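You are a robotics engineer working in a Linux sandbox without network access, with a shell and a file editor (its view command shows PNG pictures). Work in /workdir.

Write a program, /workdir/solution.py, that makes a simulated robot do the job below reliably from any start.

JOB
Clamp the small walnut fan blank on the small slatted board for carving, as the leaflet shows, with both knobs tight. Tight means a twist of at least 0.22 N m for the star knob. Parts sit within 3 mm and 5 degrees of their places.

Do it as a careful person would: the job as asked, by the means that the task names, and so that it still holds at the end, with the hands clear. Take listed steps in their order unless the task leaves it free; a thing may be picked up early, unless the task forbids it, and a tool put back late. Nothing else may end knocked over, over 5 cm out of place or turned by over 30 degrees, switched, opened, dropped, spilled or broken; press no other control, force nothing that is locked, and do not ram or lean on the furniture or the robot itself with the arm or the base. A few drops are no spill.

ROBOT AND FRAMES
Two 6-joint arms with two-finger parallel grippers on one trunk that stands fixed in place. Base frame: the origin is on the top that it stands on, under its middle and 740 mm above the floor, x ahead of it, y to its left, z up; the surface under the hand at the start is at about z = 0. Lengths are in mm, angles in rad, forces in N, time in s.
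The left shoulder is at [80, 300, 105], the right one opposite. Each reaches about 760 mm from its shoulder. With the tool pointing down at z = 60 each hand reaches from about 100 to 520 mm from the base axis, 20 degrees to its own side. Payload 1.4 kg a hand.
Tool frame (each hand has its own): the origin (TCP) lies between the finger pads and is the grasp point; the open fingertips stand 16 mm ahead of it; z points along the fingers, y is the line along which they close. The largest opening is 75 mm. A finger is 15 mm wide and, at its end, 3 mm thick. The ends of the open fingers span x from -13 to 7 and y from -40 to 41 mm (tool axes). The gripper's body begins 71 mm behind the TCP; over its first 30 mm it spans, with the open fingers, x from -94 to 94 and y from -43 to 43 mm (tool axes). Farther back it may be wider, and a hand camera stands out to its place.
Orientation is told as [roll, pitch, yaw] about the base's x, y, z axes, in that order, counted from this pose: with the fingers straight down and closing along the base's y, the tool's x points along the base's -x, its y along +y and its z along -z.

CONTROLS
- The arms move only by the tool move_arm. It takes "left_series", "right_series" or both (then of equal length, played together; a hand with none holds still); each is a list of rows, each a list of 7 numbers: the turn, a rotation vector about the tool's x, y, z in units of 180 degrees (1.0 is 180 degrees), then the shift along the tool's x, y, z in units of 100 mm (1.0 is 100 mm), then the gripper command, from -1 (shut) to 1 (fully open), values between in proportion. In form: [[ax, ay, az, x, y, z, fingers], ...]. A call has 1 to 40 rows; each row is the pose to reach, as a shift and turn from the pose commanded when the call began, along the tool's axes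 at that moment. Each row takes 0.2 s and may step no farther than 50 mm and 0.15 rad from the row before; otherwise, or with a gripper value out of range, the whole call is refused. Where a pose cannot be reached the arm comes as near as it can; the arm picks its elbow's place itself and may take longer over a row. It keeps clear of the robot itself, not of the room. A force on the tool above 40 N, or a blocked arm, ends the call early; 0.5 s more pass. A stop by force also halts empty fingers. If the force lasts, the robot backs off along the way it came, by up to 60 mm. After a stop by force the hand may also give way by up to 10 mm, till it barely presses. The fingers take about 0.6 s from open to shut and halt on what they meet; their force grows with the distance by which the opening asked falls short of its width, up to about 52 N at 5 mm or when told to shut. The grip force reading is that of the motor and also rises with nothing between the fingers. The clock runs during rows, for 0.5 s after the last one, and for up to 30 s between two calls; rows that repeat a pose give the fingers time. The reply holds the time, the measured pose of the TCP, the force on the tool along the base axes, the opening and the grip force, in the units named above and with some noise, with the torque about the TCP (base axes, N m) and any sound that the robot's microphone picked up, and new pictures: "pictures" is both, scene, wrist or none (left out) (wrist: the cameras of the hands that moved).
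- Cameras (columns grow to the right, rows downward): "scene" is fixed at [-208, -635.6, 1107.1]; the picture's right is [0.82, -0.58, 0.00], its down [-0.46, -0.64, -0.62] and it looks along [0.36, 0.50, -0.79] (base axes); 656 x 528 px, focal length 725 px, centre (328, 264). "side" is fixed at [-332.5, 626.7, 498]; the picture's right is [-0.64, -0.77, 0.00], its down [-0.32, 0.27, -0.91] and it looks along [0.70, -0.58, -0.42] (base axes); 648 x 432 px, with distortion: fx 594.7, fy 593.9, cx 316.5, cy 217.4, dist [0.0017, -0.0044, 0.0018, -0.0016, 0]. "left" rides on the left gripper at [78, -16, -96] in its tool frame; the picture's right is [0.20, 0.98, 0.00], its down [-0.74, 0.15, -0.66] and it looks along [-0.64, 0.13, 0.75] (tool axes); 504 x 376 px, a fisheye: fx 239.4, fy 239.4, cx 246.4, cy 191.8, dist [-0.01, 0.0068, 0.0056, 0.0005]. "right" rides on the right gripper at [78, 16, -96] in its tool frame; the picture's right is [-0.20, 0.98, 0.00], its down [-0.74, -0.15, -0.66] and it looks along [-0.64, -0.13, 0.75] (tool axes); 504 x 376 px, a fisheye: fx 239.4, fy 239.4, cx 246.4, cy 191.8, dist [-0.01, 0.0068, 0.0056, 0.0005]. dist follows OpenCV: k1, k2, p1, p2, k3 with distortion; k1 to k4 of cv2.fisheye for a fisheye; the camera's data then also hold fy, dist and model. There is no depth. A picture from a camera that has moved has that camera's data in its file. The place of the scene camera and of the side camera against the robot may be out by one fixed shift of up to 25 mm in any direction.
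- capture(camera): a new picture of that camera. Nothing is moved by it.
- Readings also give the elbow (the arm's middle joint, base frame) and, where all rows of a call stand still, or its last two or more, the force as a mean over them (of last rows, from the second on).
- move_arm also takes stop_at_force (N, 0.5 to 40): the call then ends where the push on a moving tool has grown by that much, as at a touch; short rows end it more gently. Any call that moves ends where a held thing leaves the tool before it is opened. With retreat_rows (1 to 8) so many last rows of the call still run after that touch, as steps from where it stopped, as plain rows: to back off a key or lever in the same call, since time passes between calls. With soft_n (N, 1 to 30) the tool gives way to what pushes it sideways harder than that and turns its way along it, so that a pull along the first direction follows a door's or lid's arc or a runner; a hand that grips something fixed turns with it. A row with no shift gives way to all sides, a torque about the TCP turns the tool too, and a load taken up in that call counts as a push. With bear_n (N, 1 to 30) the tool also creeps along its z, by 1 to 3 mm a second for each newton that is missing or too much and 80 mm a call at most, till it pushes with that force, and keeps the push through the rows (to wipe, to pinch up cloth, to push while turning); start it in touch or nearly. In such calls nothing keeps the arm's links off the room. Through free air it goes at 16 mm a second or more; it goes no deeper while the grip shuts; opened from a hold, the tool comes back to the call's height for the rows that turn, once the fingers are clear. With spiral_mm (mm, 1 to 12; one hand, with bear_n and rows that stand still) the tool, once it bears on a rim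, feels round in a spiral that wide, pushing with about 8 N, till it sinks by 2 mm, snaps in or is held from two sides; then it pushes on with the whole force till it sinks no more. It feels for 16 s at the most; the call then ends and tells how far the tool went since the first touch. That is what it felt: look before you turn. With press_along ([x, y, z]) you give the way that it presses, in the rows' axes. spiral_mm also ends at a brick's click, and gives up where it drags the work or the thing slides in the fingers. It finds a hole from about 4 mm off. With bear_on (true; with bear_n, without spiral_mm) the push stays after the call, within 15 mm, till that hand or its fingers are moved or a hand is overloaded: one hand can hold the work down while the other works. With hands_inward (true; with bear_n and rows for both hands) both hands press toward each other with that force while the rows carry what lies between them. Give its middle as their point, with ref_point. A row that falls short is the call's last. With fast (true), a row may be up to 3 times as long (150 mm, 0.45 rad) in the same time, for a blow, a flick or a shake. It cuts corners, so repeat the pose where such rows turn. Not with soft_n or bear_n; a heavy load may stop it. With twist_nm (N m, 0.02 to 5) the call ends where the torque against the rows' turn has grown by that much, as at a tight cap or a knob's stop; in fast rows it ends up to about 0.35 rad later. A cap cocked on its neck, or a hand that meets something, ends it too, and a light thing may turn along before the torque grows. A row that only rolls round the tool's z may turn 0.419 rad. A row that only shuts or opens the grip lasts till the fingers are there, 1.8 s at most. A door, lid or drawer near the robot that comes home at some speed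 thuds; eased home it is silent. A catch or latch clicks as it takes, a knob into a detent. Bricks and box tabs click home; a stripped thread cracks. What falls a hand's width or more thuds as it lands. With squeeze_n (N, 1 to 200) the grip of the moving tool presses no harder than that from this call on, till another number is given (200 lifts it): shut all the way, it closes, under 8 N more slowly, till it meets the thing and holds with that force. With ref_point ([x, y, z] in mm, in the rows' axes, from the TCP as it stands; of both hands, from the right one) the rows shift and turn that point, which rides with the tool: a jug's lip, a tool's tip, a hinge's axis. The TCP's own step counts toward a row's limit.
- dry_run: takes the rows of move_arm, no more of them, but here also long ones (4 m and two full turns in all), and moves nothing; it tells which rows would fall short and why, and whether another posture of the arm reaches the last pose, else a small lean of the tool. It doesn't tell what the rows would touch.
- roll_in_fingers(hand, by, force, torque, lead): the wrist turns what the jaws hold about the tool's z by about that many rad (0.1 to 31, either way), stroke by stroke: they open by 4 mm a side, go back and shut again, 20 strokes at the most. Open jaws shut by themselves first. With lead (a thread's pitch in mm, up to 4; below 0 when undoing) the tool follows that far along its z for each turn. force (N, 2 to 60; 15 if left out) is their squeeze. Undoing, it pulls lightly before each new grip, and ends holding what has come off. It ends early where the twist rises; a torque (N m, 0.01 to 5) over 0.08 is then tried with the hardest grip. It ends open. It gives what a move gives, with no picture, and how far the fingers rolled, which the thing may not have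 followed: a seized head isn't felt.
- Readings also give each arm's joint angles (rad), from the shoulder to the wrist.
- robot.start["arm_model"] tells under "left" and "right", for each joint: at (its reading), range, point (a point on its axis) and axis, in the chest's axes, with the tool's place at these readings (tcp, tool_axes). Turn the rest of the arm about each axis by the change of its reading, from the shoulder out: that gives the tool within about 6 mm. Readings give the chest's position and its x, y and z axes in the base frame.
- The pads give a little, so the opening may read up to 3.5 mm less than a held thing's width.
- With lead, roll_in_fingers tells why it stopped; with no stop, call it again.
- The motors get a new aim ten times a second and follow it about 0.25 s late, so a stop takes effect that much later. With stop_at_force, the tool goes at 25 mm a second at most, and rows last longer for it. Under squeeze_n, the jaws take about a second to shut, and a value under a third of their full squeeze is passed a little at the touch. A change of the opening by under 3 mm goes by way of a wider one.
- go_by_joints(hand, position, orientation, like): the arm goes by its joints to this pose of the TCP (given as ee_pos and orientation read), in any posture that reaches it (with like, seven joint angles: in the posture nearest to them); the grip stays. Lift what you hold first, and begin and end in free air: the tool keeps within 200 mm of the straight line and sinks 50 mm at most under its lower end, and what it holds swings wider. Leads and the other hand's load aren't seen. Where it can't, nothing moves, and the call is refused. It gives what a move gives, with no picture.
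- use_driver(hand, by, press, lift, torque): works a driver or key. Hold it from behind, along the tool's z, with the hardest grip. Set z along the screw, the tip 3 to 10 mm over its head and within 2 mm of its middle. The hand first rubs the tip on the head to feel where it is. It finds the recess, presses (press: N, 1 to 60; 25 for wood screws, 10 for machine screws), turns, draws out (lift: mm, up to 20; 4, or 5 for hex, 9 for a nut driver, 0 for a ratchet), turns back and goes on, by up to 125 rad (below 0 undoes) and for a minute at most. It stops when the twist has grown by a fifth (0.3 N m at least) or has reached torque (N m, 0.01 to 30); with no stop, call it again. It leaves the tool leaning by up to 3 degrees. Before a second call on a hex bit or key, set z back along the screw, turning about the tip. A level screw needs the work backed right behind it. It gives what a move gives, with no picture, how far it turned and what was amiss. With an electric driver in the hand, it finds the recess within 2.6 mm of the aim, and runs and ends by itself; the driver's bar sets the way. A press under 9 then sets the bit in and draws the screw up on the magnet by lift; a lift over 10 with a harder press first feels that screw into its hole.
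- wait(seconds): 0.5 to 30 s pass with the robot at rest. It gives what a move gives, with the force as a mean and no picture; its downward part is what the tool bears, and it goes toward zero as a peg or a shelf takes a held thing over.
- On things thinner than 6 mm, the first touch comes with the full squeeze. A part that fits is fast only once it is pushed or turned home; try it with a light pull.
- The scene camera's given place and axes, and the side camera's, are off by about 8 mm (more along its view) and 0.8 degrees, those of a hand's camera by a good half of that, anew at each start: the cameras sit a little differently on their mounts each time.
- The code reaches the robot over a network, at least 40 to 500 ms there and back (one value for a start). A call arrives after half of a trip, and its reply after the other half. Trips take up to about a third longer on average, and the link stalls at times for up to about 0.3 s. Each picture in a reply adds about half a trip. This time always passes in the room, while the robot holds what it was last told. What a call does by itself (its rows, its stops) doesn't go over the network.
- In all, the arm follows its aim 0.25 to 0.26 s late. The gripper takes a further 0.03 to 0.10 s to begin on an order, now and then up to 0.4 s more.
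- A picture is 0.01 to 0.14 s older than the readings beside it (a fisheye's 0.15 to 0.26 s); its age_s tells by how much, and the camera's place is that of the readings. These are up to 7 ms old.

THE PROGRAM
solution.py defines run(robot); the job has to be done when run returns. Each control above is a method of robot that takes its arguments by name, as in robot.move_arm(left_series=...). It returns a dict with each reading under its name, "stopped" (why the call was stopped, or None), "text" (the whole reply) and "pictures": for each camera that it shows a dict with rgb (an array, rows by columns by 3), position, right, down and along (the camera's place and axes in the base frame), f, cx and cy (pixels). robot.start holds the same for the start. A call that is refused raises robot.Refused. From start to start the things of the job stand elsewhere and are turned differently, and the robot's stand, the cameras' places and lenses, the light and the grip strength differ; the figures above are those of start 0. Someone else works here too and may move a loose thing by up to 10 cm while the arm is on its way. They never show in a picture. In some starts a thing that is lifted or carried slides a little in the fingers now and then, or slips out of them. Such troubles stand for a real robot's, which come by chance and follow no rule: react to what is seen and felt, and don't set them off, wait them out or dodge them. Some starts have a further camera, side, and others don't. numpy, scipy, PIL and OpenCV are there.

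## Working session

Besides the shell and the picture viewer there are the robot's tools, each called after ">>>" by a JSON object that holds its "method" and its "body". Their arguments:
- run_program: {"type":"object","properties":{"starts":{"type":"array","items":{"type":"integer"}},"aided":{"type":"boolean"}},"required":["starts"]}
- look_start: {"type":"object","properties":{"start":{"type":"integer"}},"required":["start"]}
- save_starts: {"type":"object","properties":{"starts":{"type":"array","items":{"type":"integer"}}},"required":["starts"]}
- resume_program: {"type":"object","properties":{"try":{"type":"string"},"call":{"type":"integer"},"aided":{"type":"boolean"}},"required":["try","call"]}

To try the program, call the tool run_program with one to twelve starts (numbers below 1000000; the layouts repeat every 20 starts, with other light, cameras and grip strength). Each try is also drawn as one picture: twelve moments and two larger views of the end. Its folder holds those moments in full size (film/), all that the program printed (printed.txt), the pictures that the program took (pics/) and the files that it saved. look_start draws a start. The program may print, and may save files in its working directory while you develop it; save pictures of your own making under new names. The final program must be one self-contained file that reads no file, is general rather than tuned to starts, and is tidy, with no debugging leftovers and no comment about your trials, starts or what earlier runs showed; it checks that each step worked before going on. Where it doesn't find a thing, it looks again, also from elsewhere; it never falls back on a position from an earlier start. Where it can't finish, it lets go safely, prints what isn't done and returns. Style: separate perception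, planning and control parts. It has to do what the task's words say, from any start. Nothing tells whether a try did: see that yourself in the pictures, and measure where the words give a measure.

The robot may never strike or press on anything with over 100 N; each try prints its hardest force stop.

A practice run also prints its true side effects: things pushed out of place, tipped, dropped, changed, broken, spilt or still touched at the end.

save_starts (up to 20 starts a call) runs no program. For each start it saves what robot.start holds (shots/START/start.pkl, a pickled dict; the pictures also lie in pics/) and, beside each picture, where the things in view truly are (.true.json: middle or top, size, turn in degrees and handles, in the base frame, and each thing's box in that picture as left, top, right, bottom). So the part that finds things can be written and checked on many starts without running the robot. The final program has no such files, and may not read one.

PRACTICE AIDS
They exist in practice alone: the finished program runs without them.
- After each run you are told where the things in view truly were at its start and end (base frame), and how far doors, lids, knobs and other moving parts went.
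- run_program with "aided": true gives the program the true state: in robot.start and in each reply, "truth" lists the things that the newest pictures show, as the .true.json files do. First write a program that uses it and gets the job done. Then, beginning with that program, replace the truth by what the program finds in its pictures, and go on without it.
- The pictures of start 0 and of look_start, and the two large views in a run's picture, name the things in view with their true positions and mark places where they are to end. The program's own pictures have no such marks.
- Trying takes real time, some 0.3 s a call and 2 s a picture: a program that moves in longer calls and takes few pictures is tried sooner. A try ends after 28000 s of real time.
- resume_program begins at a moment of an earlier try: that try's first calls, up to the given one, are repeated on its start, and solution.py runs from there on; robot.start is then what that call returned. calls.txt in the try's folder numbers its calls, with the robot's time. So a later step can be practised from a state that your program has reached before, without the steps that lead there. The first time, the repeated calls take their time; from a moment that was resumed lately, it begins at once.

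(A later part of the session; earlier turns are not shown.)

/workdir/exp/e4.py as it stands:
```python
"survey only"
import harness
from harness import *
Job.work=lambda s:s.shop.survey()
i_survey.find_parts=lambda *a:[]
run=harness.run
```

>>> {"method": "run_program", "body": {"starts": [20,21,22,23,24,26,27,28,31,39], "aided": true}}

```text
start 20: the program ran to its end; ended at 129 s after 83 calls; force stops 0; side effects: none; picture: runs/014_start20/film.png
truly, at the start (base frame, mm): small slatted board middle [350.0, 30.0, 34.0], turned -90.0 degrees; small walnut fan blank middle [398.0, 320.0, 20.0], turned -90.0 degrees; pine bench dog middle [247.0, 252.0, 19.0], turned 138.0 degrees; pine bench dog middle [194.0, 375.0, 19.0], turned -38.0 degrees; pine bench dog middle [216.0, 134.0, 19.0], turned -46.0 degrees; hold-down clamp middle [400.0, -305.0, 20.0], turned 156.0 degrees; hold-down clamp middle [202.0, -174.0, 8.0], turned 168.0 degrees; star knob middle [233.0, -318.0, 13.0], turned 64.0 degrees; star knob middle [382.0, -228.0, 22.0], turned -114.0 degrees; blank board middle [360.0, 320.0, 14.0], turned -90.0 degrees; clamp board middle [353.0, -259.0, 16.0], turned -92.0 degrees; green t-shirt middle [408.0, -460.0, 44.0], its own corners (two of the hem, then the upper outer ends) [[400.0, -366.0, 3.0], [427.0, -470.0, 2.0], [279.0, -379.0, 12.0], [467.0, -391.0, 1.0]], the middle of its top edge [376.0, -570.0, 4.0], 12% lying open; blue duster middle [284.0, 524.0, 15.0], its own corners [[260.0, 517.0, 6.0], [215.0, 492.0, 1.0], [394.0, 495.0, 1.0], [390.0, 620.0, 1.0]], 35% lying open; yellow duster middle [601.0, 471.0, 17.0], its own corners [[516.0, 501.0, 1.0], [499.0, 463.0, 1.0], [676.0, 467.0, 1.0], [649.0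, 538.0, 3.0]], 29% lying open; clamping leaflet middle [600.0, 76.0, 133.0], turned -89.0 degrees; folded green t-shirt middle [474.0, -384.0, -271.0], turned -89.0 degrees
truly, at the end (base frame, mm): small slatted board middle [350.0, 30.0, 34.0], turned -90.0 degrees; small walnut fan blank middle [398.0, 320.0, 20.0], turned -90.0 degrees; pine bench dog middle [247.0, 252.0, 19.0], turned 138.0 degrees; pine bench dog middle [194.0, 375.0, 19.0], turned -38.0 degrees; pine bench dog middle [216.0, 134.0, 19.0], turned -46.0 degrees; hold-down clamp middle [400.0, -305.0, 20.0], turned 156.0 degrees; hold-down clamp middle [202.0, -174.0, 8.0], turned 168.0 degrees; star knob middle [233.0, -318.0, 13.0], turned 64.0 degrees; star knob middle [382.0, -228.0, 22.0], turned -114.0 degrees; green t-shirt middle [408.0, -460.0, 44.0], its own corners (two of the hem, then the upper outer ends) [[400.0, -366.0, 3.0], [427.0, -470.0, 2.0], [279.0, -379.0, 12.0], [467.0, -391.0, 1.0]], the middle of its top edge [376.0, -570.0, 4.0], 12% lying open; blank board middle [360.0, 320.0, 14.0], turned -90.0 degrees; blue duster middle [284.0, 524.0, 15.0], its own corners [[260.0, 517.0, 6.0], [215.0, 492.0, 1.0], [394.0, 495.0, 1.0], [390.0, 620.0, 1.0]], 35% lying open; clamp board middle [353.0, -259.0, 16.0], turned -92.0 degrees; yellow duster middle [601.0, 471.0, 17.0], its own corners [[516.0, 501.0, 1.0], [499.0, 463.0, 1.0], [676.0, 467.0, 1.0], [649.0, 538.0, 3.0]], 29% lying open
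Not done: fan blank not fitted; bench dog not fitted; bench dog not fitted; bench dog not fitted; clamp not fitted; clamp not fitted; star knob not fitted; star knob not fitted; star knob not tight; star knob not tight.

start 21: the program ran to its end; ended at 137 s after 82 calls; force stops 0; side effects: none; picture: runs/014_start21/film.png
truly, at the start (base frame, mm): small slatted board middle [350.0, 180.0, 34.0], turned -90.0 degrees; small walnut fan blank middle [495.0, 493.0, 18.0], turned -166.0 degrees; pine bench dog middle [251.0, 577.0, 19.0], turned 89.0 degrees; pine bench dog middle [196.0, 499.0, 19.0], turned -65.0 degrees; pine bench dog middle [469.0, 195.0, 19.0], turned -39.0 degrees; hold-down clamp middle [215.0, 83.0, 8.0], turned 49.0 degrees; hold-down clamp middle [210.0, -115.0, 8.0], turned -59.0 degrees; star knob middle [466.0, -66.0, 13.0], turned -97.0 degrees; star knob middle [428.0, -135.0, 14.0], turned -130.0 degrees; green t-shirt middle [408.0, -310.0, 43.0], its own corners (two of the hem, then the upper outer ends) [[400.0, -216.0, 3.0], [427.0, -320.0, 2.0], [278.0, -230.0, 12.0], [467.0, -241.0, 1.0]], the middle of its top edge [376.0, -420.0, 4.0], 12% lying open; blank board middle [361.0, 477.0, 14.0], turned -89.0 degrees; clamp board middle [336.0, -105.0, 16.0], turned -84.0 degrees; clamping leaflet middle [605.0, 180.0, 133.0], turned -90.0 degrees; yellow duster middle [606.0, 621.0, 18.0], its own corners [[516.0, 651.0, 1.0], [503.0, 599.0, 1.0], [708.0, 597.0, 1.0], [640.0, 694.0, 4.0]], 32% lying open; blue duster middle [284.0, 674.0, 15.0], its own corners [[260.0, 667.0, 6.0], [215.0, 642.0, 1.0], [394.0, 645.0, 1.0], [390.0, 770.0, 1.0]], 35% lying open
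truly, at the end (base frame, mm): small slatted board middle [350.0, 180.0, 34.0], turned -90.0 degrees; small walnut fan blank middle [495.0, 493.0, 18.0], turned -166.0 degrees; pine bench dog middle [251.0, 577.0, 19.0], turned 89.0 degrees; pine bench dog middle [196.0, 499.0, 19.0], turned -65.0 degrees; pine bench dog middle [469.0, 195.0, 19.0], turned -39.0 degrees; hold-down clamp middle [215.0, 83.0, 8.0], turned 49.0 degrees; hold-down clamp middle [210.0, -115.0, 8.0], turned -59.0 degrees; star knob middle [466.0, -66.0, 13.0], turned -97.0 degrees; star knob middle [428.0, -135.0, 14.0], turned -130.0 degrees; green t-shirt middle [408.0, -309.0, 43.0], its own corners (two of the hem, then the upper outer ends) [[400.0, -216.0, 3.0], [427.0, -320.0, 2.0], [278.0, -230.0, 12.0], [467.0, -241.0, 1.0]], the middle of its top edge [376.0, -420.0, 4.0], 12% lying open; blank board middle [361.0, 477.0, 14.0], turned -89.0 degrees; blue duster middle [284.0, 674.0, 15.0], its own corners [[260.0, 667.0, 6.0], [215.0, 642.0, 1.0], [394.0, 645.0, 1.0], [390.0, 770.0, 1.0]], 35% lying open; clamp board middle [336.0, -105.0, 16.0], turned -84.0 degrees; clamping leaflet middle [605.0, 180.0, 133.0], turned -90.0 degrees
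Not done: fan blank not fitted; bench dog not fitted; bench dog not fitted; bench dog not fitted; clamp not fitted; clamp not fitted; star knob not fitted; star knob not fitted; star knob not tight; star knob not tight.

start 22: the program ran to its end; ended at 136 s after 83 calls; force stops 0; side effects: none; picture: runs/014_start22/film.png
truly, at the start (base frame, mm): small slatted board middle [360.0, 128.0, 34.0], turned -86.0 degrees; small walnut fan blank middle [428.0, 477.0, 20.0], turned 168.0 degrees; pine bench dog middle [207.0, 373.0, 19.0], turned 63.0 degrees; pine bench dog middle [273.0, 538.0, 28.0], turned 34.0 degrees; pine bench dog middle [202.0, 482.0, 19.0], turned -118.0 degrees; hold-down clamp middle [214.0, -217.0, 8.0], turned -96.0 degrees; hold-down clamp middle [284.0, -186.0, 26.0], turned 90.0 degrees; star knob middle [350.0, -191.0, 22.0], turned 0.0 degrees; star knob middle [215.0, -54.0, 13.0], turned 33.0 degrees; blue duster middle [284.0, 624.0, 15.0], its own corners [[260.0, 617.0, 6.0], [215.0, 592.0, 1.0], [394.0, 595.0, 1.0], [390.0, 720.0, 1.0]], 35% lying open; clamp board middle [340.0, -155.0, 16.0], turned -90.0 degrees; green t-shirt middle [408.0, -360.0, 44.0], its own corners (two of the hem, then the upper outer ends) [[400.0, -266.0, 3.0], [427.0, -370.0, 2.0], [279.0, -279.0, 12.0], [467.0, -291.0, 1.0]], the middle of its top edge [376.0, -470.0, 4.0], 12% lying open; blank board middle [363.0, 427.0, 14.0], turned -94.0 degrees; clamping leaflet middle [592.0, 75.0, 133.0], turned -95.0 degrees; yellow duster middle [601.0, 571.0, 17.0], its own corners [[516.0, 601.0, 1.0], [499.0, 563.0, 1.0], [676.0, 567.0, 1.0], [649.0, 638.0, 3.0]], 29% lying open
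truly, at the end (base frame, mm): small slatted board middle [360.0, 128.0, 34.0], turned -86.0 degrees; small walnut fan blank middle [428.0, 477.0, 20.0], turned 168.0 degrees; pine bench dog middle [207.0, 373.0, 19.0], turned 63.0 degrees; pine bench dog middle [273.0, 538.0, 28.0], turned 34.0 degrees; pine bench dog middle [202.0, 482.0, 19.0], turned -118.0 degrees; hold-down clamp middle [214.0, -217.0, 8.0], turned -96.0 degrees; hold-down clamp middle [284.0, -186.0, 26.0], turned 90.0 degrees; star knob middle [350.0, -191.0, 22.0], turned 0.0 degrees; star knob middle [215.0, -54.0, 13.0], turned 33.0 degrees; green t-shirt middle [408.0, -360.0, 44.0], its own corners (two of the hem, then the upper outer ends) [[400.0, -266.0, 3.0], [427.0, -370.0, 2.0], [279.0, -279.0, 12.0], [467.0, -291.0, 1.0]], the middle of its top edge [376.0, -470.0, 4.0], 12% lying open; blank board middle [363.0, 427.0, 14.0], turned -94.0 degrees; blue duster middle [284.0, 624.0, 15.0], its own corners [[260.0, 617.0, 6.0], [215.0, 592.0, 1.0], [394.0, 595.0, 1.0], [390.0, 720.0, 1.0]], 35% lying open; clamp board middle [340.0, -155.0, 16.0], turned -90.0 degrees
Not done: fan blank not fitted; bench dog not fitted; bench dog not fitted; bench dog not fitted; clamp not fitted; clamp not fitted; star knob not fitted; star knob not fitted; star knob not tight; star knob not tight.

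start 23: the program ran to its end; ended at 125 s after 82 calls; force stops 0; side effects: none; picture: runs/014_start23/film.png
truly, at the start (base frame, mm): small slatted board middle [350.0, -70.0, 34.0], turned -90.0 degrees; small walnut fan blank middle [419.0, 225.0, 20.0], turned 171.0 degrees; pine bench dog middle [246.0, 208.0, 19.0], turned -160.0 degrees; pine bench dog middle [207.0, 17.0, 19.0], turned -65.0 degrees; pine bench dog middle [252.0, 282.0, 19.0], turned -122.0 degrees; hold-down clamp middle [457.0, -358.0, 11.0], turned -72.0 degrees; hold-down clamp middle [209.0, -450.0, 8.0], turned -158.0 degrees; star knob middle [193.0, -340.0, 13.0], turned 42.0 degrees; star knob middle [320.0, -320.0, 22.0], turned -72.0 degrees; clamp board middle [340.0, -355.0, 16.0], turned -90.0 degrees; blank board middle [360.0, 220.0, 14.0], turned -90.0 degrees; blue duster middle [284.0, 424.0, 15.0], its own corners [[260.0, 417.0, 6.0], [215.0, 392.0, 1.0], [394.0, 395.0, 1.0], [390.0, 520.0, 1.0]], 35% lying open; yellow duster middle [601.0, 371.0, 17.0], its own corners [[516.0, 401.0, 1.0], [499.0, 363.0, 1.0], [676.0, 367.0, 1.0], [649.0, 438.0, 3.0]], 29% lying open; clamping leaflet middle [578.0, -89.0, 133.0], turned -90.0 degrees; green t-shirt middle [408.0, -560.0, 44.0], its own corners (two of the hem, then the upper outer ends) [[400.0, -466.0, 3.0], [427.0, -570.0, 2.0], [279.0, -479.0, 12.0], [467.0, -491.0, 1.0]], the middle of its top edge [376.0, -670.0, 4.0], 12% lying open; folded green t-shirt middle [474.0, -484.0, -271.0], turned -89.0 degrees
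truly, at the end (base frame, mm): small slatted board middle [350.0, -70.0, 34.0], turned -90.0 degrees; small walnut fan blank middle [419.0, 225.0, 20.0], turned 171.0 degrees; pine bench dog middle [246.0, 208.0, 19.0], turned -160.0 degrees; pine bench dog middle [207.0, 17.0, 19.0], turned -65.0 degrees; pine bench dog middle [252.0, 282.0, 19.0], turned -122.0 degrees; hold-down clamp middle [457.0, -358.0, 11.0], turned -72.0 degrees; hold-down clamp middle [209.0, -450.0, 8.0], turned -158.0 degrees; star knob middle [193.0, -340.0, 13.0], turned 42.0 degrees; star knob middle [320.0, -320.0, 22.0], turned -72.0 degrees; blue duster middle [284.0, 424.0, 15.0], its own corners [[260.0, 417.0, 6.0], [215.0, 392.0, 1.0], [394.0, 395.0, 1.0], [390.0, 520.0, 1.0]], 35% lying open; clamp board middle [340.0, -355.0, 16.0], turned -90.0 degrees; green t-shirt middle [408.0, -560.0, 44.0], its own corners (two of the hem, then the upper outer ends) [[400.0, -466.0, 3.0], [427.0, -570.0, 2.0], [279.0, -479.0, 12.0], [467.0, -491.0, 1.0]], the middle of its top edge [376.0, -670.0, 4.0], 12% lying open; blank board middle [360.0, 220.0, 14.0], turned -90.0 degrees; yellow duster middle [601.0, 371.0, 17.0], its own corners [[516.0, 401.0, 1.0], [499.0, 363.0, 1.0], [676.0, 367.0, 1.0], [649.0, 438.0, 3.0]], 29% lying open
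Not done: fan blank not fitted; bench dog not fitted; bench dog not fitted; bench dog not fitted; clamp not fitted; clamp not fitted; star knob not fitted; star knob not fitted; star knob not tight; star knob not tight.

start 24: the program ran to its end; ended at 137 s after 83 calls; force stops 0; side effects: none; picture: runs/014_start24/film.png
truly, at the start (base frame, mm): small slatted board middle [350.0, -70.0, 34.0], turned -90.0 degrees; small walnut fan blank middle [397.0, 235.0, 20.0], turned -90.0 degrees; pine bench dog middle [290.0, 174.0, 29.0], turned 106.0 degrees; pine bench dog middle [223.0, 3.0, 19.0], turned 140.0 degrees; pine bench dog middle [243.0, 240.0, 19.0], turned 131.0 degrees; hold-down clamp middle [425.0, -418.0, 13.0], turned -2.0 degrees; hold-down clamp middle [199.0, -382.0, 8.0], turned 177.0 degrees; star knob middle [475.0, -323.0, 13.0], turned 49.0 degrees; star knob middle [214.0, -459.0, 13.0], turned 153.0 degrees; blank board middle [359.0, 235.0, 14.0], turned -90.0 degrees; clamp board middle [340.0, -355.0, 16.0], turned -90.0 degrees; blue duster middle [284.0, 424.0, 15.0], its own corners [[260.0, 417.0, 6.0], [215.0, 392.0, 1.0], [394.0, 395.0, 1.0], [390.0, 520.0, 1.0]], 35% lying open; yellow duster middle [601.0, 371.0, 17.0], its own corners [[516.0, 401.0, 1.0], [499.0, 363.0, 1.0], [676.0, 367.0, 1.0], [649.0, 438.0, 3.0]], 29% lying open; green t-shirt middle [408.0, -560.0, 44.0], its own corners (two of the hem, then the upper outer ends) [[400.0, -466.0, 3.0], [427.0, -570.0, 2.0], [279.0, -479.0, 12.0], [467.0, -491.0, 1.0]], the middle of its top edge [376.0, -670.0, 4.0], 12% lying open; clamping leaflet middle [582.0, -70.0, 133.0], turned -90.0 degrees; folding board middle [440.0,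 260.0, -295.0], turned -90.0 degrees
truly, at the end (base frame, mm): small slatted board middle [350.0, -70.0, 34.0], turned -90.0 degrees; small walnut fan blank middle [397.0, 235.0, 20.0], turned -90.0 degrees; pine bench dog middle [290.0, 174.0, 29.0], turned 106.0 degrees; pine bench dog middle [223.0, 3.0, 19.0], turned 140.0 degrees; pine bench dog middle [243.0, 240.0, 19.0], turned 131.0 degrees; hold-down clamp middle [425.0, -418.0, 13.0], turned -2.0 degrees; hold-down clamp middle [199.0, -382.0, 8.0], turned 177.0 degrees; star knob middle [475.0, -323.0, 13.0], turned 49.0 degrees; star knob middle [214.0, -459.0, 13.0], turned 153.0 degrees; blue duster middle [284.0, 424.0, 15.0], its own corners [[260.0, 417.0, 6.0], [215.0, 392.0, 1.0], [394.0, 395.0, 1.0], [390.0, 520.0, 1.0]], 35% lying open; clamp board middle [340.0, -355.0, 16.0], turned -90.0 degrees; blank board middle [359.0, 235.0, 14.0], turned -90.0 degrees; green t-shirt middle [408.0, -560.0, 44.0], its own corners (two of the hem, then the upper outer ends) [[400.0, -466.0, 3.0], [427.0, -570.0, 2.0], [279.0, -479.0, 12.0], [467.0, -491.0, 1.0]], the middle of its top edge [376.0, -670.0, 4.0], 12% lying open; yellow duster middle [601.0, 371.0, 17.0], its own corners [[516.0, 401.0, 1.0], [499.0, 363.0, 1.0], [676.0, 367.0, 1.0], [649.0, 438.0, 3.0]], 29% lying open
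Not done: fan blank not fitted; bench dog not fitted; bench dog not fitted; bench dog not fitted; clamp not fitted; clamp not fitted; star knob not fitted; star knob not fitted; star knob not tight; star knob not tight.

start 26: the program ran to its end; ended at 120 s after 84 calls; force stops 0; side effects: none; picture: runs/014_start26/film.png
truly, at the start (base frame, mm): small slatted board middle [300.0, -8.0, 34.0], turned 3.0 degrees; small walnut fan blank middle [400.0, 313.0, 20.0], turned -92.0 degrees; pine bench dog middle [217.0, 399.0, 19.0], turned -160.0 degrees; pine bench dog middle [223.0, 340.0, 19.0], turned 112.0 degrees; pine bench dog middle [198.0, 195.0, 19.0], turned -145.0 degrees; hold-down clamp middle [475.0, -216.0, 8.0], turned 24.0 degrees; hold-down clamp middle [383.0, -197.0, 17.0], turned 166.0 degrees; star knob middle [227.0, -164.0, 13.0], turned 172.0 degrees; star knob middle [231.0, -248.0, 13.0], turned -25.0 degrees; blank board middle [362.0, 314.0, 14.0], turned -92.0 degrees; clamp board middle [360.0, -242.0, 16.0], turned -81.0 degrees; green t-shirt middle [408.0, -460.0, 44.0], its own corners (two of the hem, then the upper outer ends) [[400.0, -366.0, 3.0], [427.0, -470.0, 2.0], [279.0, -379.0, 12.0], [467.0, -391.0, 1.0]], the middle of its top edge [376.0, -570.0, 4.0], 12% lying open; blue duster middle [284.0, 524.0, 15.0], its own corners [[260.0, 517.0, 6.0], [215.0, 492.0, 1.0], [394.0, 495.0, 1.0], [390.0, 620.0, 1.0]], 35% lying open; yellow duster middle [601.0, 471.0, 17.0], its own corners [[516.0, 501.0, 1.0], [499.0, 463.0, 1.0], [676.0, 467.0, 1.0], [649.0, 538.0, 3.0]], 29% lying open; clamping leaflet middle [589.0, 73.0, 133.0], turned -87.0 degrees; folded green t-shirt middle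 [474.0, -384.0, -271.0], turned -89.0 degrees
truly, at the end (base frame, mm): small slatted board middle [300.0, -8.0, 34.0], turned 3.0 degrees; small walnut fan blank middle [400.0, 313.0, 20.0], turned -92.0 degrees; pine bench dog middle [217.0, 399.0, 19.0], turned -160.0 degrees; pine bench dog middle [223.0, 340.0, 19.0], turned 112.0 degrees; pine bench dog middle [198.0, 195.0, 19.0], turned -145.0 degrees; hold-down clamp middle [475.0, -216.0, 8.0], turned 24.0 degrees; hold-down clamp middle [383.0, -197.0, 17.0], turned 166.0 degrees; star knob middle [227.0, -164.0, 13.0], turned 172.0 degrees; star knob middle [231.0, -248.0, 13.0], turned -25.0 degrees; green t-shirt middle [408.0, -460.0, 44.0], its own corners (two of the hem, then the upper outer ends) [[400.0, -366.0, 3.0], [427.0, -470.0, 2.0], [279.0, -379.0, 12.0], [467.0, -391.0, 1.0]], the middle of its top edge [376.0, -570.0, 4.0], 12% lying open; blank board middle [362.0, 314.0, 14.0], turned -92.0 degrees; blue duster middle [284.0, 524.0, 15.0], its own corners [[260.0, 517.0, 6.0], [215.0, 492.0, 1.0], [394.0, 495.0, 1.0], [390.0, 620.0, 1.0]], 35% lying open; clamp board middle [360.0, -242.0, 16.0], turned -81.0 degrees; yellow duster middle [601.0, 471.0, 17.0], its own corners [[516.0, 501.0, 1.0], [499.0, 463.0, 1.0], [676.0, 467.0, 1.0], [649.0, 538.0, 3.0]], 29% lying open
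Not done: fan blank not fitted; bench dog not fitted; bench dog not fitted; bench dog not fitted; clamp not fitted; clamp not fitted; star knob not fitted; star knob not fitted; star knob not tight; star knob not tight.

start 27: the program ran to its end; ended at 118 s after 82 calls; force stops 0; side effects: none; picture: runs/014_start27/film.png
truly, at the start (base frame, mm): small slatted board middle [312.0, -162.0, 34.0], turned 178.0 degrees; small walnut fan blank middle [393.0, 107.0, 20.0], turned -92.0 degrees; pine bench dog middle [205.0, 130.0, 19.0], turned -95.0 degrees; pine bench dog middle [212.0, 55.0, 19.0], turned -57.0 degrees; pine bench dog middle [480.0, 156.0, 19.0], turned -22.0 degrees; hold-down clamp middle [219.0, -350.0, 8.0], turned -97.0 degrees; hold-down clamp middle [213.0, -433.0, 8.0], turned 24.0 degrees; star knob middle [417.0, -346.0, 13.0], turned 36.0 degrees; star knob middle [451.0, -478.0, 13.0], turned -83.0 degrees; blue duster middle [284.0, 324.0, 15.0], its own corners [[260.0, 317.0, 6.0], [215.0, 292.0, 1.0], [394.0, 295.0, 1.0], [390.0, 420.0, 1.0]], 35% lying open; clamp board middle [340.0, -455.0, 16.0], turned -90.0 degrees; blank board middle [355.0, 108.0, 14.0], turned -92.0 degrees; clamping leaflet middle [596.0, -176.0, 133.0], turned -89.0 degrees; yellow duster middle [601.0, 271.0, 17.0], its own corners [[516.0, 301.0, 1.0], [499.0, 263.0, 1.0], [676.0, 267.0, 1.0], [649.0, 338.0, 3.0]], 29% lying open; green t-shirt middle [408.0, -660.0, 44.0], its own corners (two of the hem, then the upper outer ends) [[400.0, -566.0, 3.0], [427.0, -670.0, 2.0], [279.0, -579.0, 12.0], [467.0, -591.0, 1.0]], the middle of its top edge [376.0, -770.0, 4.0], 12% lying open
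truly, at the end (base frame, mm): small slatted board middle [312.0, -162.0, 34.0], turned 178.0 degrees; small walnut fan blank middle [393.0, 107.0, 20.0], turned -92.0 degrees; pine bench dog middle [205.0, 130.0, 19.0], turned -95.0 degrees; pine bench dog middle [212.0, 55.0, 19.0], turned -57.0 degrees; pine bench dog middle [480.0, 156.0, 19.0], turned -22.0 degrees; hold-down clamp middle [219.0, -350.0, 8.0], turned -97.0 degrees; hold-down clamp middle [213.0, -433.0, 8.0], turned 24.0 degrees; star knob middle [417.0, -346.0, 13.0], turned 36.0 degrees; star knob middle [451.0, -478.0, 13.0], turned -83.0 degrees; blue duster middle [284.0, 324.0, 15.0], its own corners [[260.0, 317.0, 6.0], [215.0, 292.0, 1.0], [394.0, 295.0, 1.0], [390.0, 420.0, 1.0]], 35% lying open; clamp board middle [340.0, -455.0, 16.0], turned -90.0 degrees; green t-shirt middle [408.0, -660.0, 44.0], its own corners (two of the hem, then the upper outer ends) [[400.0, -566.0, 3.0], [427.0, -670.0, 2.0], [279.0, -579.0, 12.0], [467.0, -591.0, 1.0]], the middle of its top edge [376.0, -770.0, 4.0], 12% lying open; blank board middle [355.0, 108.0, 14.0], turned -92.0 degrees; clamping leaflet middle [596.0, -176.0, 133.0], turned -89.0 degrees; yellow duster middle [601.0, 271.0, 17.0], its own corners [[516.0, 301.0, 1.0], [499.0, 263.0, 1.0], [676.0, 267.0, 1.0], [649.0, 338.0, 3.0]], 29% lying open
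Not done: fan blank not fitted; bench dog not fitted; bench dog not fitted; bench dog not fitted; clamp not fitted; clamp not fitted; star knob not fitted; star knob not fitted; star knob not tight; star knob not tight.

start 28: the program ran to its end; ended at 135 s after 84 calls; force stops 0; side effects: none; picture: runs/014_start28/film.png
truly, at the start (base frame, mm): small slatted board middle [348.0, 27.0, 34.0], turned -88.0 degrees; small walnut fan blank middle [456.0, 337.0, 19.0], turned 168.0 degrees; pine bench dog middle [353.0, 346.0, 28.0], turned -3.0 degrees; pine bench dog middle [196.0, 254.0, 19.0], turned 120.0 degrees; pine bench dog middle [218.0, 119.0, 19.0], turned 129.0 degrees; hold-down clamp middle [222.0, -263.0, 8.0], turned 71.0 degrees; hold-down clamp middle [170.0, -156.0, 8.0], turned 104.0 degrees; star knob middle [454.0, -306.0, 13.0], turned 35.0 degrees; star knob middle [340.0, -182.0, 22.0], turned -47.0 degrees; blank board middle [346.0, 316.0, 14.0], turned -89.0 degrees; clamp board middle [340.0, -255.0, 16.0], turned -90.0 degrees; green t-shirt middle [408.0, -460.0, 44.0], its own corners (two of the hem, then the upper outer ends) [[400.0, -366.0, 3.0], [427.0, -470.0, 2.0], [279.0, -379.0, 12.0], [467.0, -391.0, 1.0]], the middle of its top edge [376.0, -570.0, 4.0], 12% lying open; blue duster middle [284.0, 524.0, 15.0], its own corners [[260.0, 517.0, 6.0], [215.0, 492.0, 1.0], [394.0, 495.0, 1.0], [390.0, 620.0, 1.0]], 35% lying open; yellow duster middle [601.0, 471.0, 17.0], its own corners [[516.0, 501.0, 1.0], [499.0, 463.0, 1.0], [676.0, 467.0, 1.0], [649.0, 538.0, 3.0]], 29% lying open; clamping leaflet middle [579.0, 13.0, 133.0], turned -88.0 degrees
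truly, at the end (base frame, mm): small slatted board middle [348.0, 27.0, 34.0], turned -88.0 degrees; small walnut fan blank middle [456.0, 337.0, 19.0], turned 168.0 degrees; pine bench dog middle [353.0, 346.0, 28.0], turned -3.0 degrees; pine bench dog middle [196.0, 254.0, 19.0], turned 120.0 degrees; pine bench dog middle [218.0, 119.0, 19.0], turned 129.0 degrees; hold-down clamp middle [222.0, -263.0, 8.0], turned 71.0 degrees; hold-down clamp middle [170.0, -156.0, 8.0], turned 104.0 degrees; star knob middle [454.0, -306.0, 13.0], turned 35.0 degrees; star knob middle [340.0, -182.0, 22.0], turned -47.0 degrees; green t-shirt middle [408.0, -460.0, 44.0], its own corners (two of the hem, then the upper outer ends) [[400.0, -366.0, 3.0], [427.0, -470.0, 2.0], [279.0, -379.0, 12.0], [467.0, -391.0, 1.0]], the middle of its top edge [376.0, -570.0, 4.0], 12% lying open; blank board middle [346.0, 316.0, 14.0], turned -89.0 degrees; blue duster middle [284.0, 524.0, 15.0], its own corners [[260.0, 517.0, 6.0], [215.0, 492.0, 1.0], [394.0, 495.0, 1.0], [390.0, 620.0, 1.0]], 35% lying open; clamp board middle [340.0, -255.0, 16.0], turned -90.0 degrees; yellow duster middle [601.0, 471.0, 17.0], its own corners [[516.0, 501.0, 1.0], [499.0, 463.0, 1.0], [676.0, 467.0, 1.0], [649.0, 538.0, 3.0]], 29% lying open
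Not done: fan blank not fitted; bench dog not fitted; bench dog not fitted; bench dog not fitted; clamp not fitted; clamp not fitted; star knob not fitted; star knob not fitted; star knob not tight; star knob not tight.

start 31: the program crashed; ended at 62 s after 48 calls; force stops 0; side effects: none; picture: runs/014_start31/film.png
truly, at the start (base frame, mm): small slatted board middle [350.0, 130.0, 34.0], turned -90.0 degrees; small walnut fan blank middle [398.0, 420.0, 20.0], turned -90.0 degrees; pine bench dog middle [234.0, 323.0, 12.0], turned -159.0 degrees; pine bench dog middle [199.0, 356.0, 19.0], turned 27.0 degrees; pine bench dog middle [237.0, 414.0, 19.0], turned -118.0 degrees; hold-down clamp middle [185.0, -67.0, 8.0], turned -13.0 degrees; hold-down clamp middle [315.0, -186.0, 26.0], turned 93.0 degrees; star knob middle [375.0, -99.0, 22.0], turned -73.0 degrees; star knob middle [205.0, -146.0, 13.0], turned -79.0 degrees; clamp board middle [340.0, -155.0, 16.0], turned -90.0 degrees; green t-shirt middle [408.0, -360.0, 44.0], its own corners (two of the hem, then the upper outer ends) [[400.0, -266.0, 3.0], [427.0, -370.0, 2.0], [279.0, -279.0, 12.0], [467.0, -291.0, 1.0]], the middle of its top edge [376.0, -470.0, 4.0], 12% lying open; blank board middle [360.0, 420.0, 14.0], turned -90.0 degrees; clamping leaflet middle [584.0, 155.0, 133.0], turned -88.0 degrees; yellow duster middle [601.0, 571.0, 17.0], its own corners [[516.0, 601.0, 1.0], [499.0, 563.0, 1.0], [676.0, 567.0, 1.0], [649.0, 638.0, 3.0]], 29% lying open; blue duster middle [284.0, 624.0, 15.0], its own corners [[260.0, 617.0, 6.0], [215.0, 592.0, 1.0], [394.0, 595.0, 1.0], [390.0, 720.0, 1.0]], 35% lying open
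truly, at the end (base frame, mm): small slatted board middle [350.0, 130.0, 34.0], turned -90.0 degrees; small walnut fan blank middle [398.0, 420.0, 20.0], turned -90.0 degrees; pine bench dog middle [234.0, 323.0, 12.0], turned -159.0 degrees; pine bench dog middle [199.0, 356.0, 19.0], turned 27.0 degrees; pine bench dog middle [237.0, 414.0, 19.0], turned -118.0 degrees; hold-down clamp middle [185.0, -67.0, 8.0], turned -13.0 degrees; hold-down clamp middle [315.0, -186.0, 26.0], turned 93.0 degrees; star knob middle [375.0, -99.0, 22.0], turned -73.0 degrees; star knob middle [205.0, -146.0, 13.0], turned -79.0 degrees; blank board middle [360.0, 420.0, 14.0], turned -90.0 degrees; green t-shirt middle [408.0, -360.0, 44.0], its own corners (two of the hem, then the upper outer ends) [[400.0, -266.0, 3.0], [427.0, -370.0, 2.0], [279.0, -279.0, 12.0], [467.0, -291.0, 1.0]], the middle of its top edge [376.0, -470.0, 4.0], 12% lying open; blue duster middle [284.0, 624.0, 15.0], its own corners [[260.0, 617.0, 6.0], [215.0, 592.0, 1.0], [394.0, 595.0, 1.0], [390.0, 720.0, 1.0]], 35% lying open; clamp board middle [340.0, -155.0, 16.0], turned -90.0 degrees; clamping leaflet middle [584.0, 155.0, 133.0], turned -88.0 degrees; yellow duster middle [601.0, 571.0, 17.0], its own corners [[516.0, 601.0, 1.0], [499.0, 563.0, 1.0], [676.0, 567.0, 1.0], [649.0, 638.0, 3.0]], 29% lying open
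Traceback (most recent call last):
  File "/workdir/exp/harness.py", line 64, in run
    try:k_job.run(S.r);say('END',S.job.undone(),'cpu%.0f'%time.process_time())
        ~~~~~~~~~^^^^^
  File "/workdir/src/k_job.py", line 144, in run
    job.work()
    ~~~~~~~~^^
  File "/workdir/exp/e4.py", line 4, in <lambda>
    Job.work=lambda s:s.shop.survey()
                      ~~~~~~~~~~~~~^^
  File "/workdir/exp/harness.py", line 29, in g
    o=f(*a,**k);fn(o,*a,**k);return o
  File "/workdir/src/i_survey.py", line 151, in survey
    views = self.calibrate()
  File "/workdir/src/i_survey.py", line 132, in calibrate
    raise Mishap("the slatted board is not in sight")
h_control.Mishap: the slatted board is not in sight

start 39: the program ran to its end; ended at 121 s after 82 calls; force stops 0; side effects: none; picture: runs/014_start39/film.png
truly, at the start (base frame, mm): small slatted board middle [350.0, -70.0, 34.0], turned -90.0 degrees; small walnut fan blank middle [398.0, 220.0, 20.0], turned -90.0 degrees; pine bench dog middle [198.0, 177.0, 19.0], turned 1.0 degrees; pine bench dog middle [291.0, 334.0, 15.0], turned -17.0 degrees; pine bench dog middle [191.0, -93.0, 19.0], turned -74.0 degrees; hold-down clamp middle [468.0, -329.0, 8.0], turned 28.0 degrees; hold-down clamp middle [354.0, -312.0, 17.0], turned -14.0 degrees; star knob middle [317.0, -419.0, 22.0], turned 36.0 degrees; star knob middle [190.0, -351.0, 13.0], turned 100.0 degrees; clamp board middle [340.0, -355.0, 16.0], turned -90.0 degrees; blank board middle [360.0, 220.0, 14.0], turned -90.0 degrees; blue duster middle [284.0, 424.0, 15.0], its own corners [[260.0, 417.0, 6.0], [215.0, 392.0, 1.0], [394.0, 395.0, 1.0], [390.0, 520.0, 1.0]], 35% lying open; yellow duster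 middle [601.0, 371.0, 17.0], its own corners [[516.0, 401.0, 1.0], [499.0, 363.0, 1.0], [676.0, 367.0, 1.0], [649.0, 438.0, 3.0]], 29% lying open; clamping leaflet middle [608.0, -135.0, 133.0], turned -90.0 degrees; green t-shirt middle [408.0, -560.0, 44.0], its own corners (two of the hem, then the upper outer ends) [[400.0, -466.0, 3.0], [427.0, -570.0, 2.0], [279.0, -479.0, 12.0], [467.0, -491.0, 1.0]], the middle of its top edge [376.0, -670.0, 4.0], 12% lying open
truly, at the end (base frame, mm): small slatted board middle [350.0, -70.0, 34.0], turned -90.0 degrees; small walnut fan blank middle [398.0, 220.0, 20.0], turned -90.0 degrees; pine bench dog middle [198.0, 177.0, 19.0], turned 1.0 degrees; pine bench dog middle [291.0, 334.0, 15.0], turned -17.0 degrees; pine bench dog middle [191.0, -93.0, 19.0], turned -74.0 degrees; hold-down clamp middle [468.0, -329.0, 8.0], turned 28.0 degrees; hold-down clamp middle [354.0, -312.0, 17.0], turned -14.0 degrees; star knob middle [317.0, -419.0, 22.0], turned 36.0 degrees; star knob middle [190.0, -351.0, 13.0], turned 100.0 degrees; blue duster middle [284.0, 424.0, 15.0], its own corners [[260.0, 417.0, 6.0], [215.0, 392.0, 1.0], [394.0, 395.0, 1.0], [390.0, 520.0, 1.0]], 35% lying open; clamp board middle [340.0, -355.0, 16.0], turned -90.0 degrees; green t-shirt middle [408.0, -560.0, 44.0], its own corners (two of the hem, then the upper outer ends) [[400.0, -466.0, 3.0], [427.0, -570.0, 2.0], [279.0, -479.0, 12.0], [467.0, -491.0, 1.0]], the middle of its top edge [376.0, -670.0, 4.0], 12% lying open; blank board middle [360.0, 220.0, 14.0], turned -90.0 degrees; yellow duster middle [601.0, 371.0, 17.0], its own corners [[516.0, 401.0, 1.0], [499.0, 363.0, 1.0], [676.0, 367.0, 1.0], [649.0, 438.0, 3.0]],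 29% lying open
Not done: fan blank not fitted; bench dog not fitted; bench dog not fitted; bench dog not fitted; clamp not fitted; clamp not fitted; star knob not fitted; star knob not fitted; star knob not tight; star knob not tight.
```

```bash
cd /workdir && ls && wc -l src/*.py && cat build.py && cat solution.py | head -30
```

```text
__pycache__
build.py
cl.py
exp
lg.sh
lst.py
mont.py
pics
runs
shots
solution.py
src
start0
t1.py
t10.py
t11.py
t12.py
t13.py
t14.py
t15.py
t16.py
t17.py
t18.py
t19.py
t2.py
t20.py
t21.py
t3.py
t4.py
t5.py
t6.py
t7.py
t8.py
t9.py
v
   139 src/a_geometry.py
   320 src/b_models.py
   231 src/c_vision.py
   176 src/d_calibration.py
   339 src/e_finding.py
   120 src/f_routes.py
   223 src/g_grasps.py
   161 src/h_control.py
   193 src/i_survey.py
   221 src/j_handling.py
   147 src/k_job.py
  2270 total
"concatenates src/ into solution.py; 'dev' writes the harness stub instead"
import sys,glob,re
HEAD='''"""Clamps the small walnut fan blank on the small slatted board, as the leaflet shows.

The steps are: three bench dogs into the brass bushes, the blank between the dogs and the
fence, a clamp on each stud with its toe on the blank, and a star knob screwed tight on each
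clamp. All things are found with the hands' cameras, by fitting their shapes to the pictures.
"""

'''
if sys.argv[1:]==['dev']:
    open('/workdir/solution.py','w').write("import sys;sys.path.insert(0,'/workdir/exp')\nfrom harness import run\n")
else:
    out=[]
    for f in sorted(glob.glob('/workdir/src/?_*.py')):
        out.append(re.sub(r'^from ._\w+ import \*\n+','',open(f).read()).strip('\n'))
    open('/workdir/solution.py','w').write(HEAD+'\n\n\n'.join(out)+'\n')
import sys;sys.path.insert(0,'/workdir/exp')
from e4 import run
```

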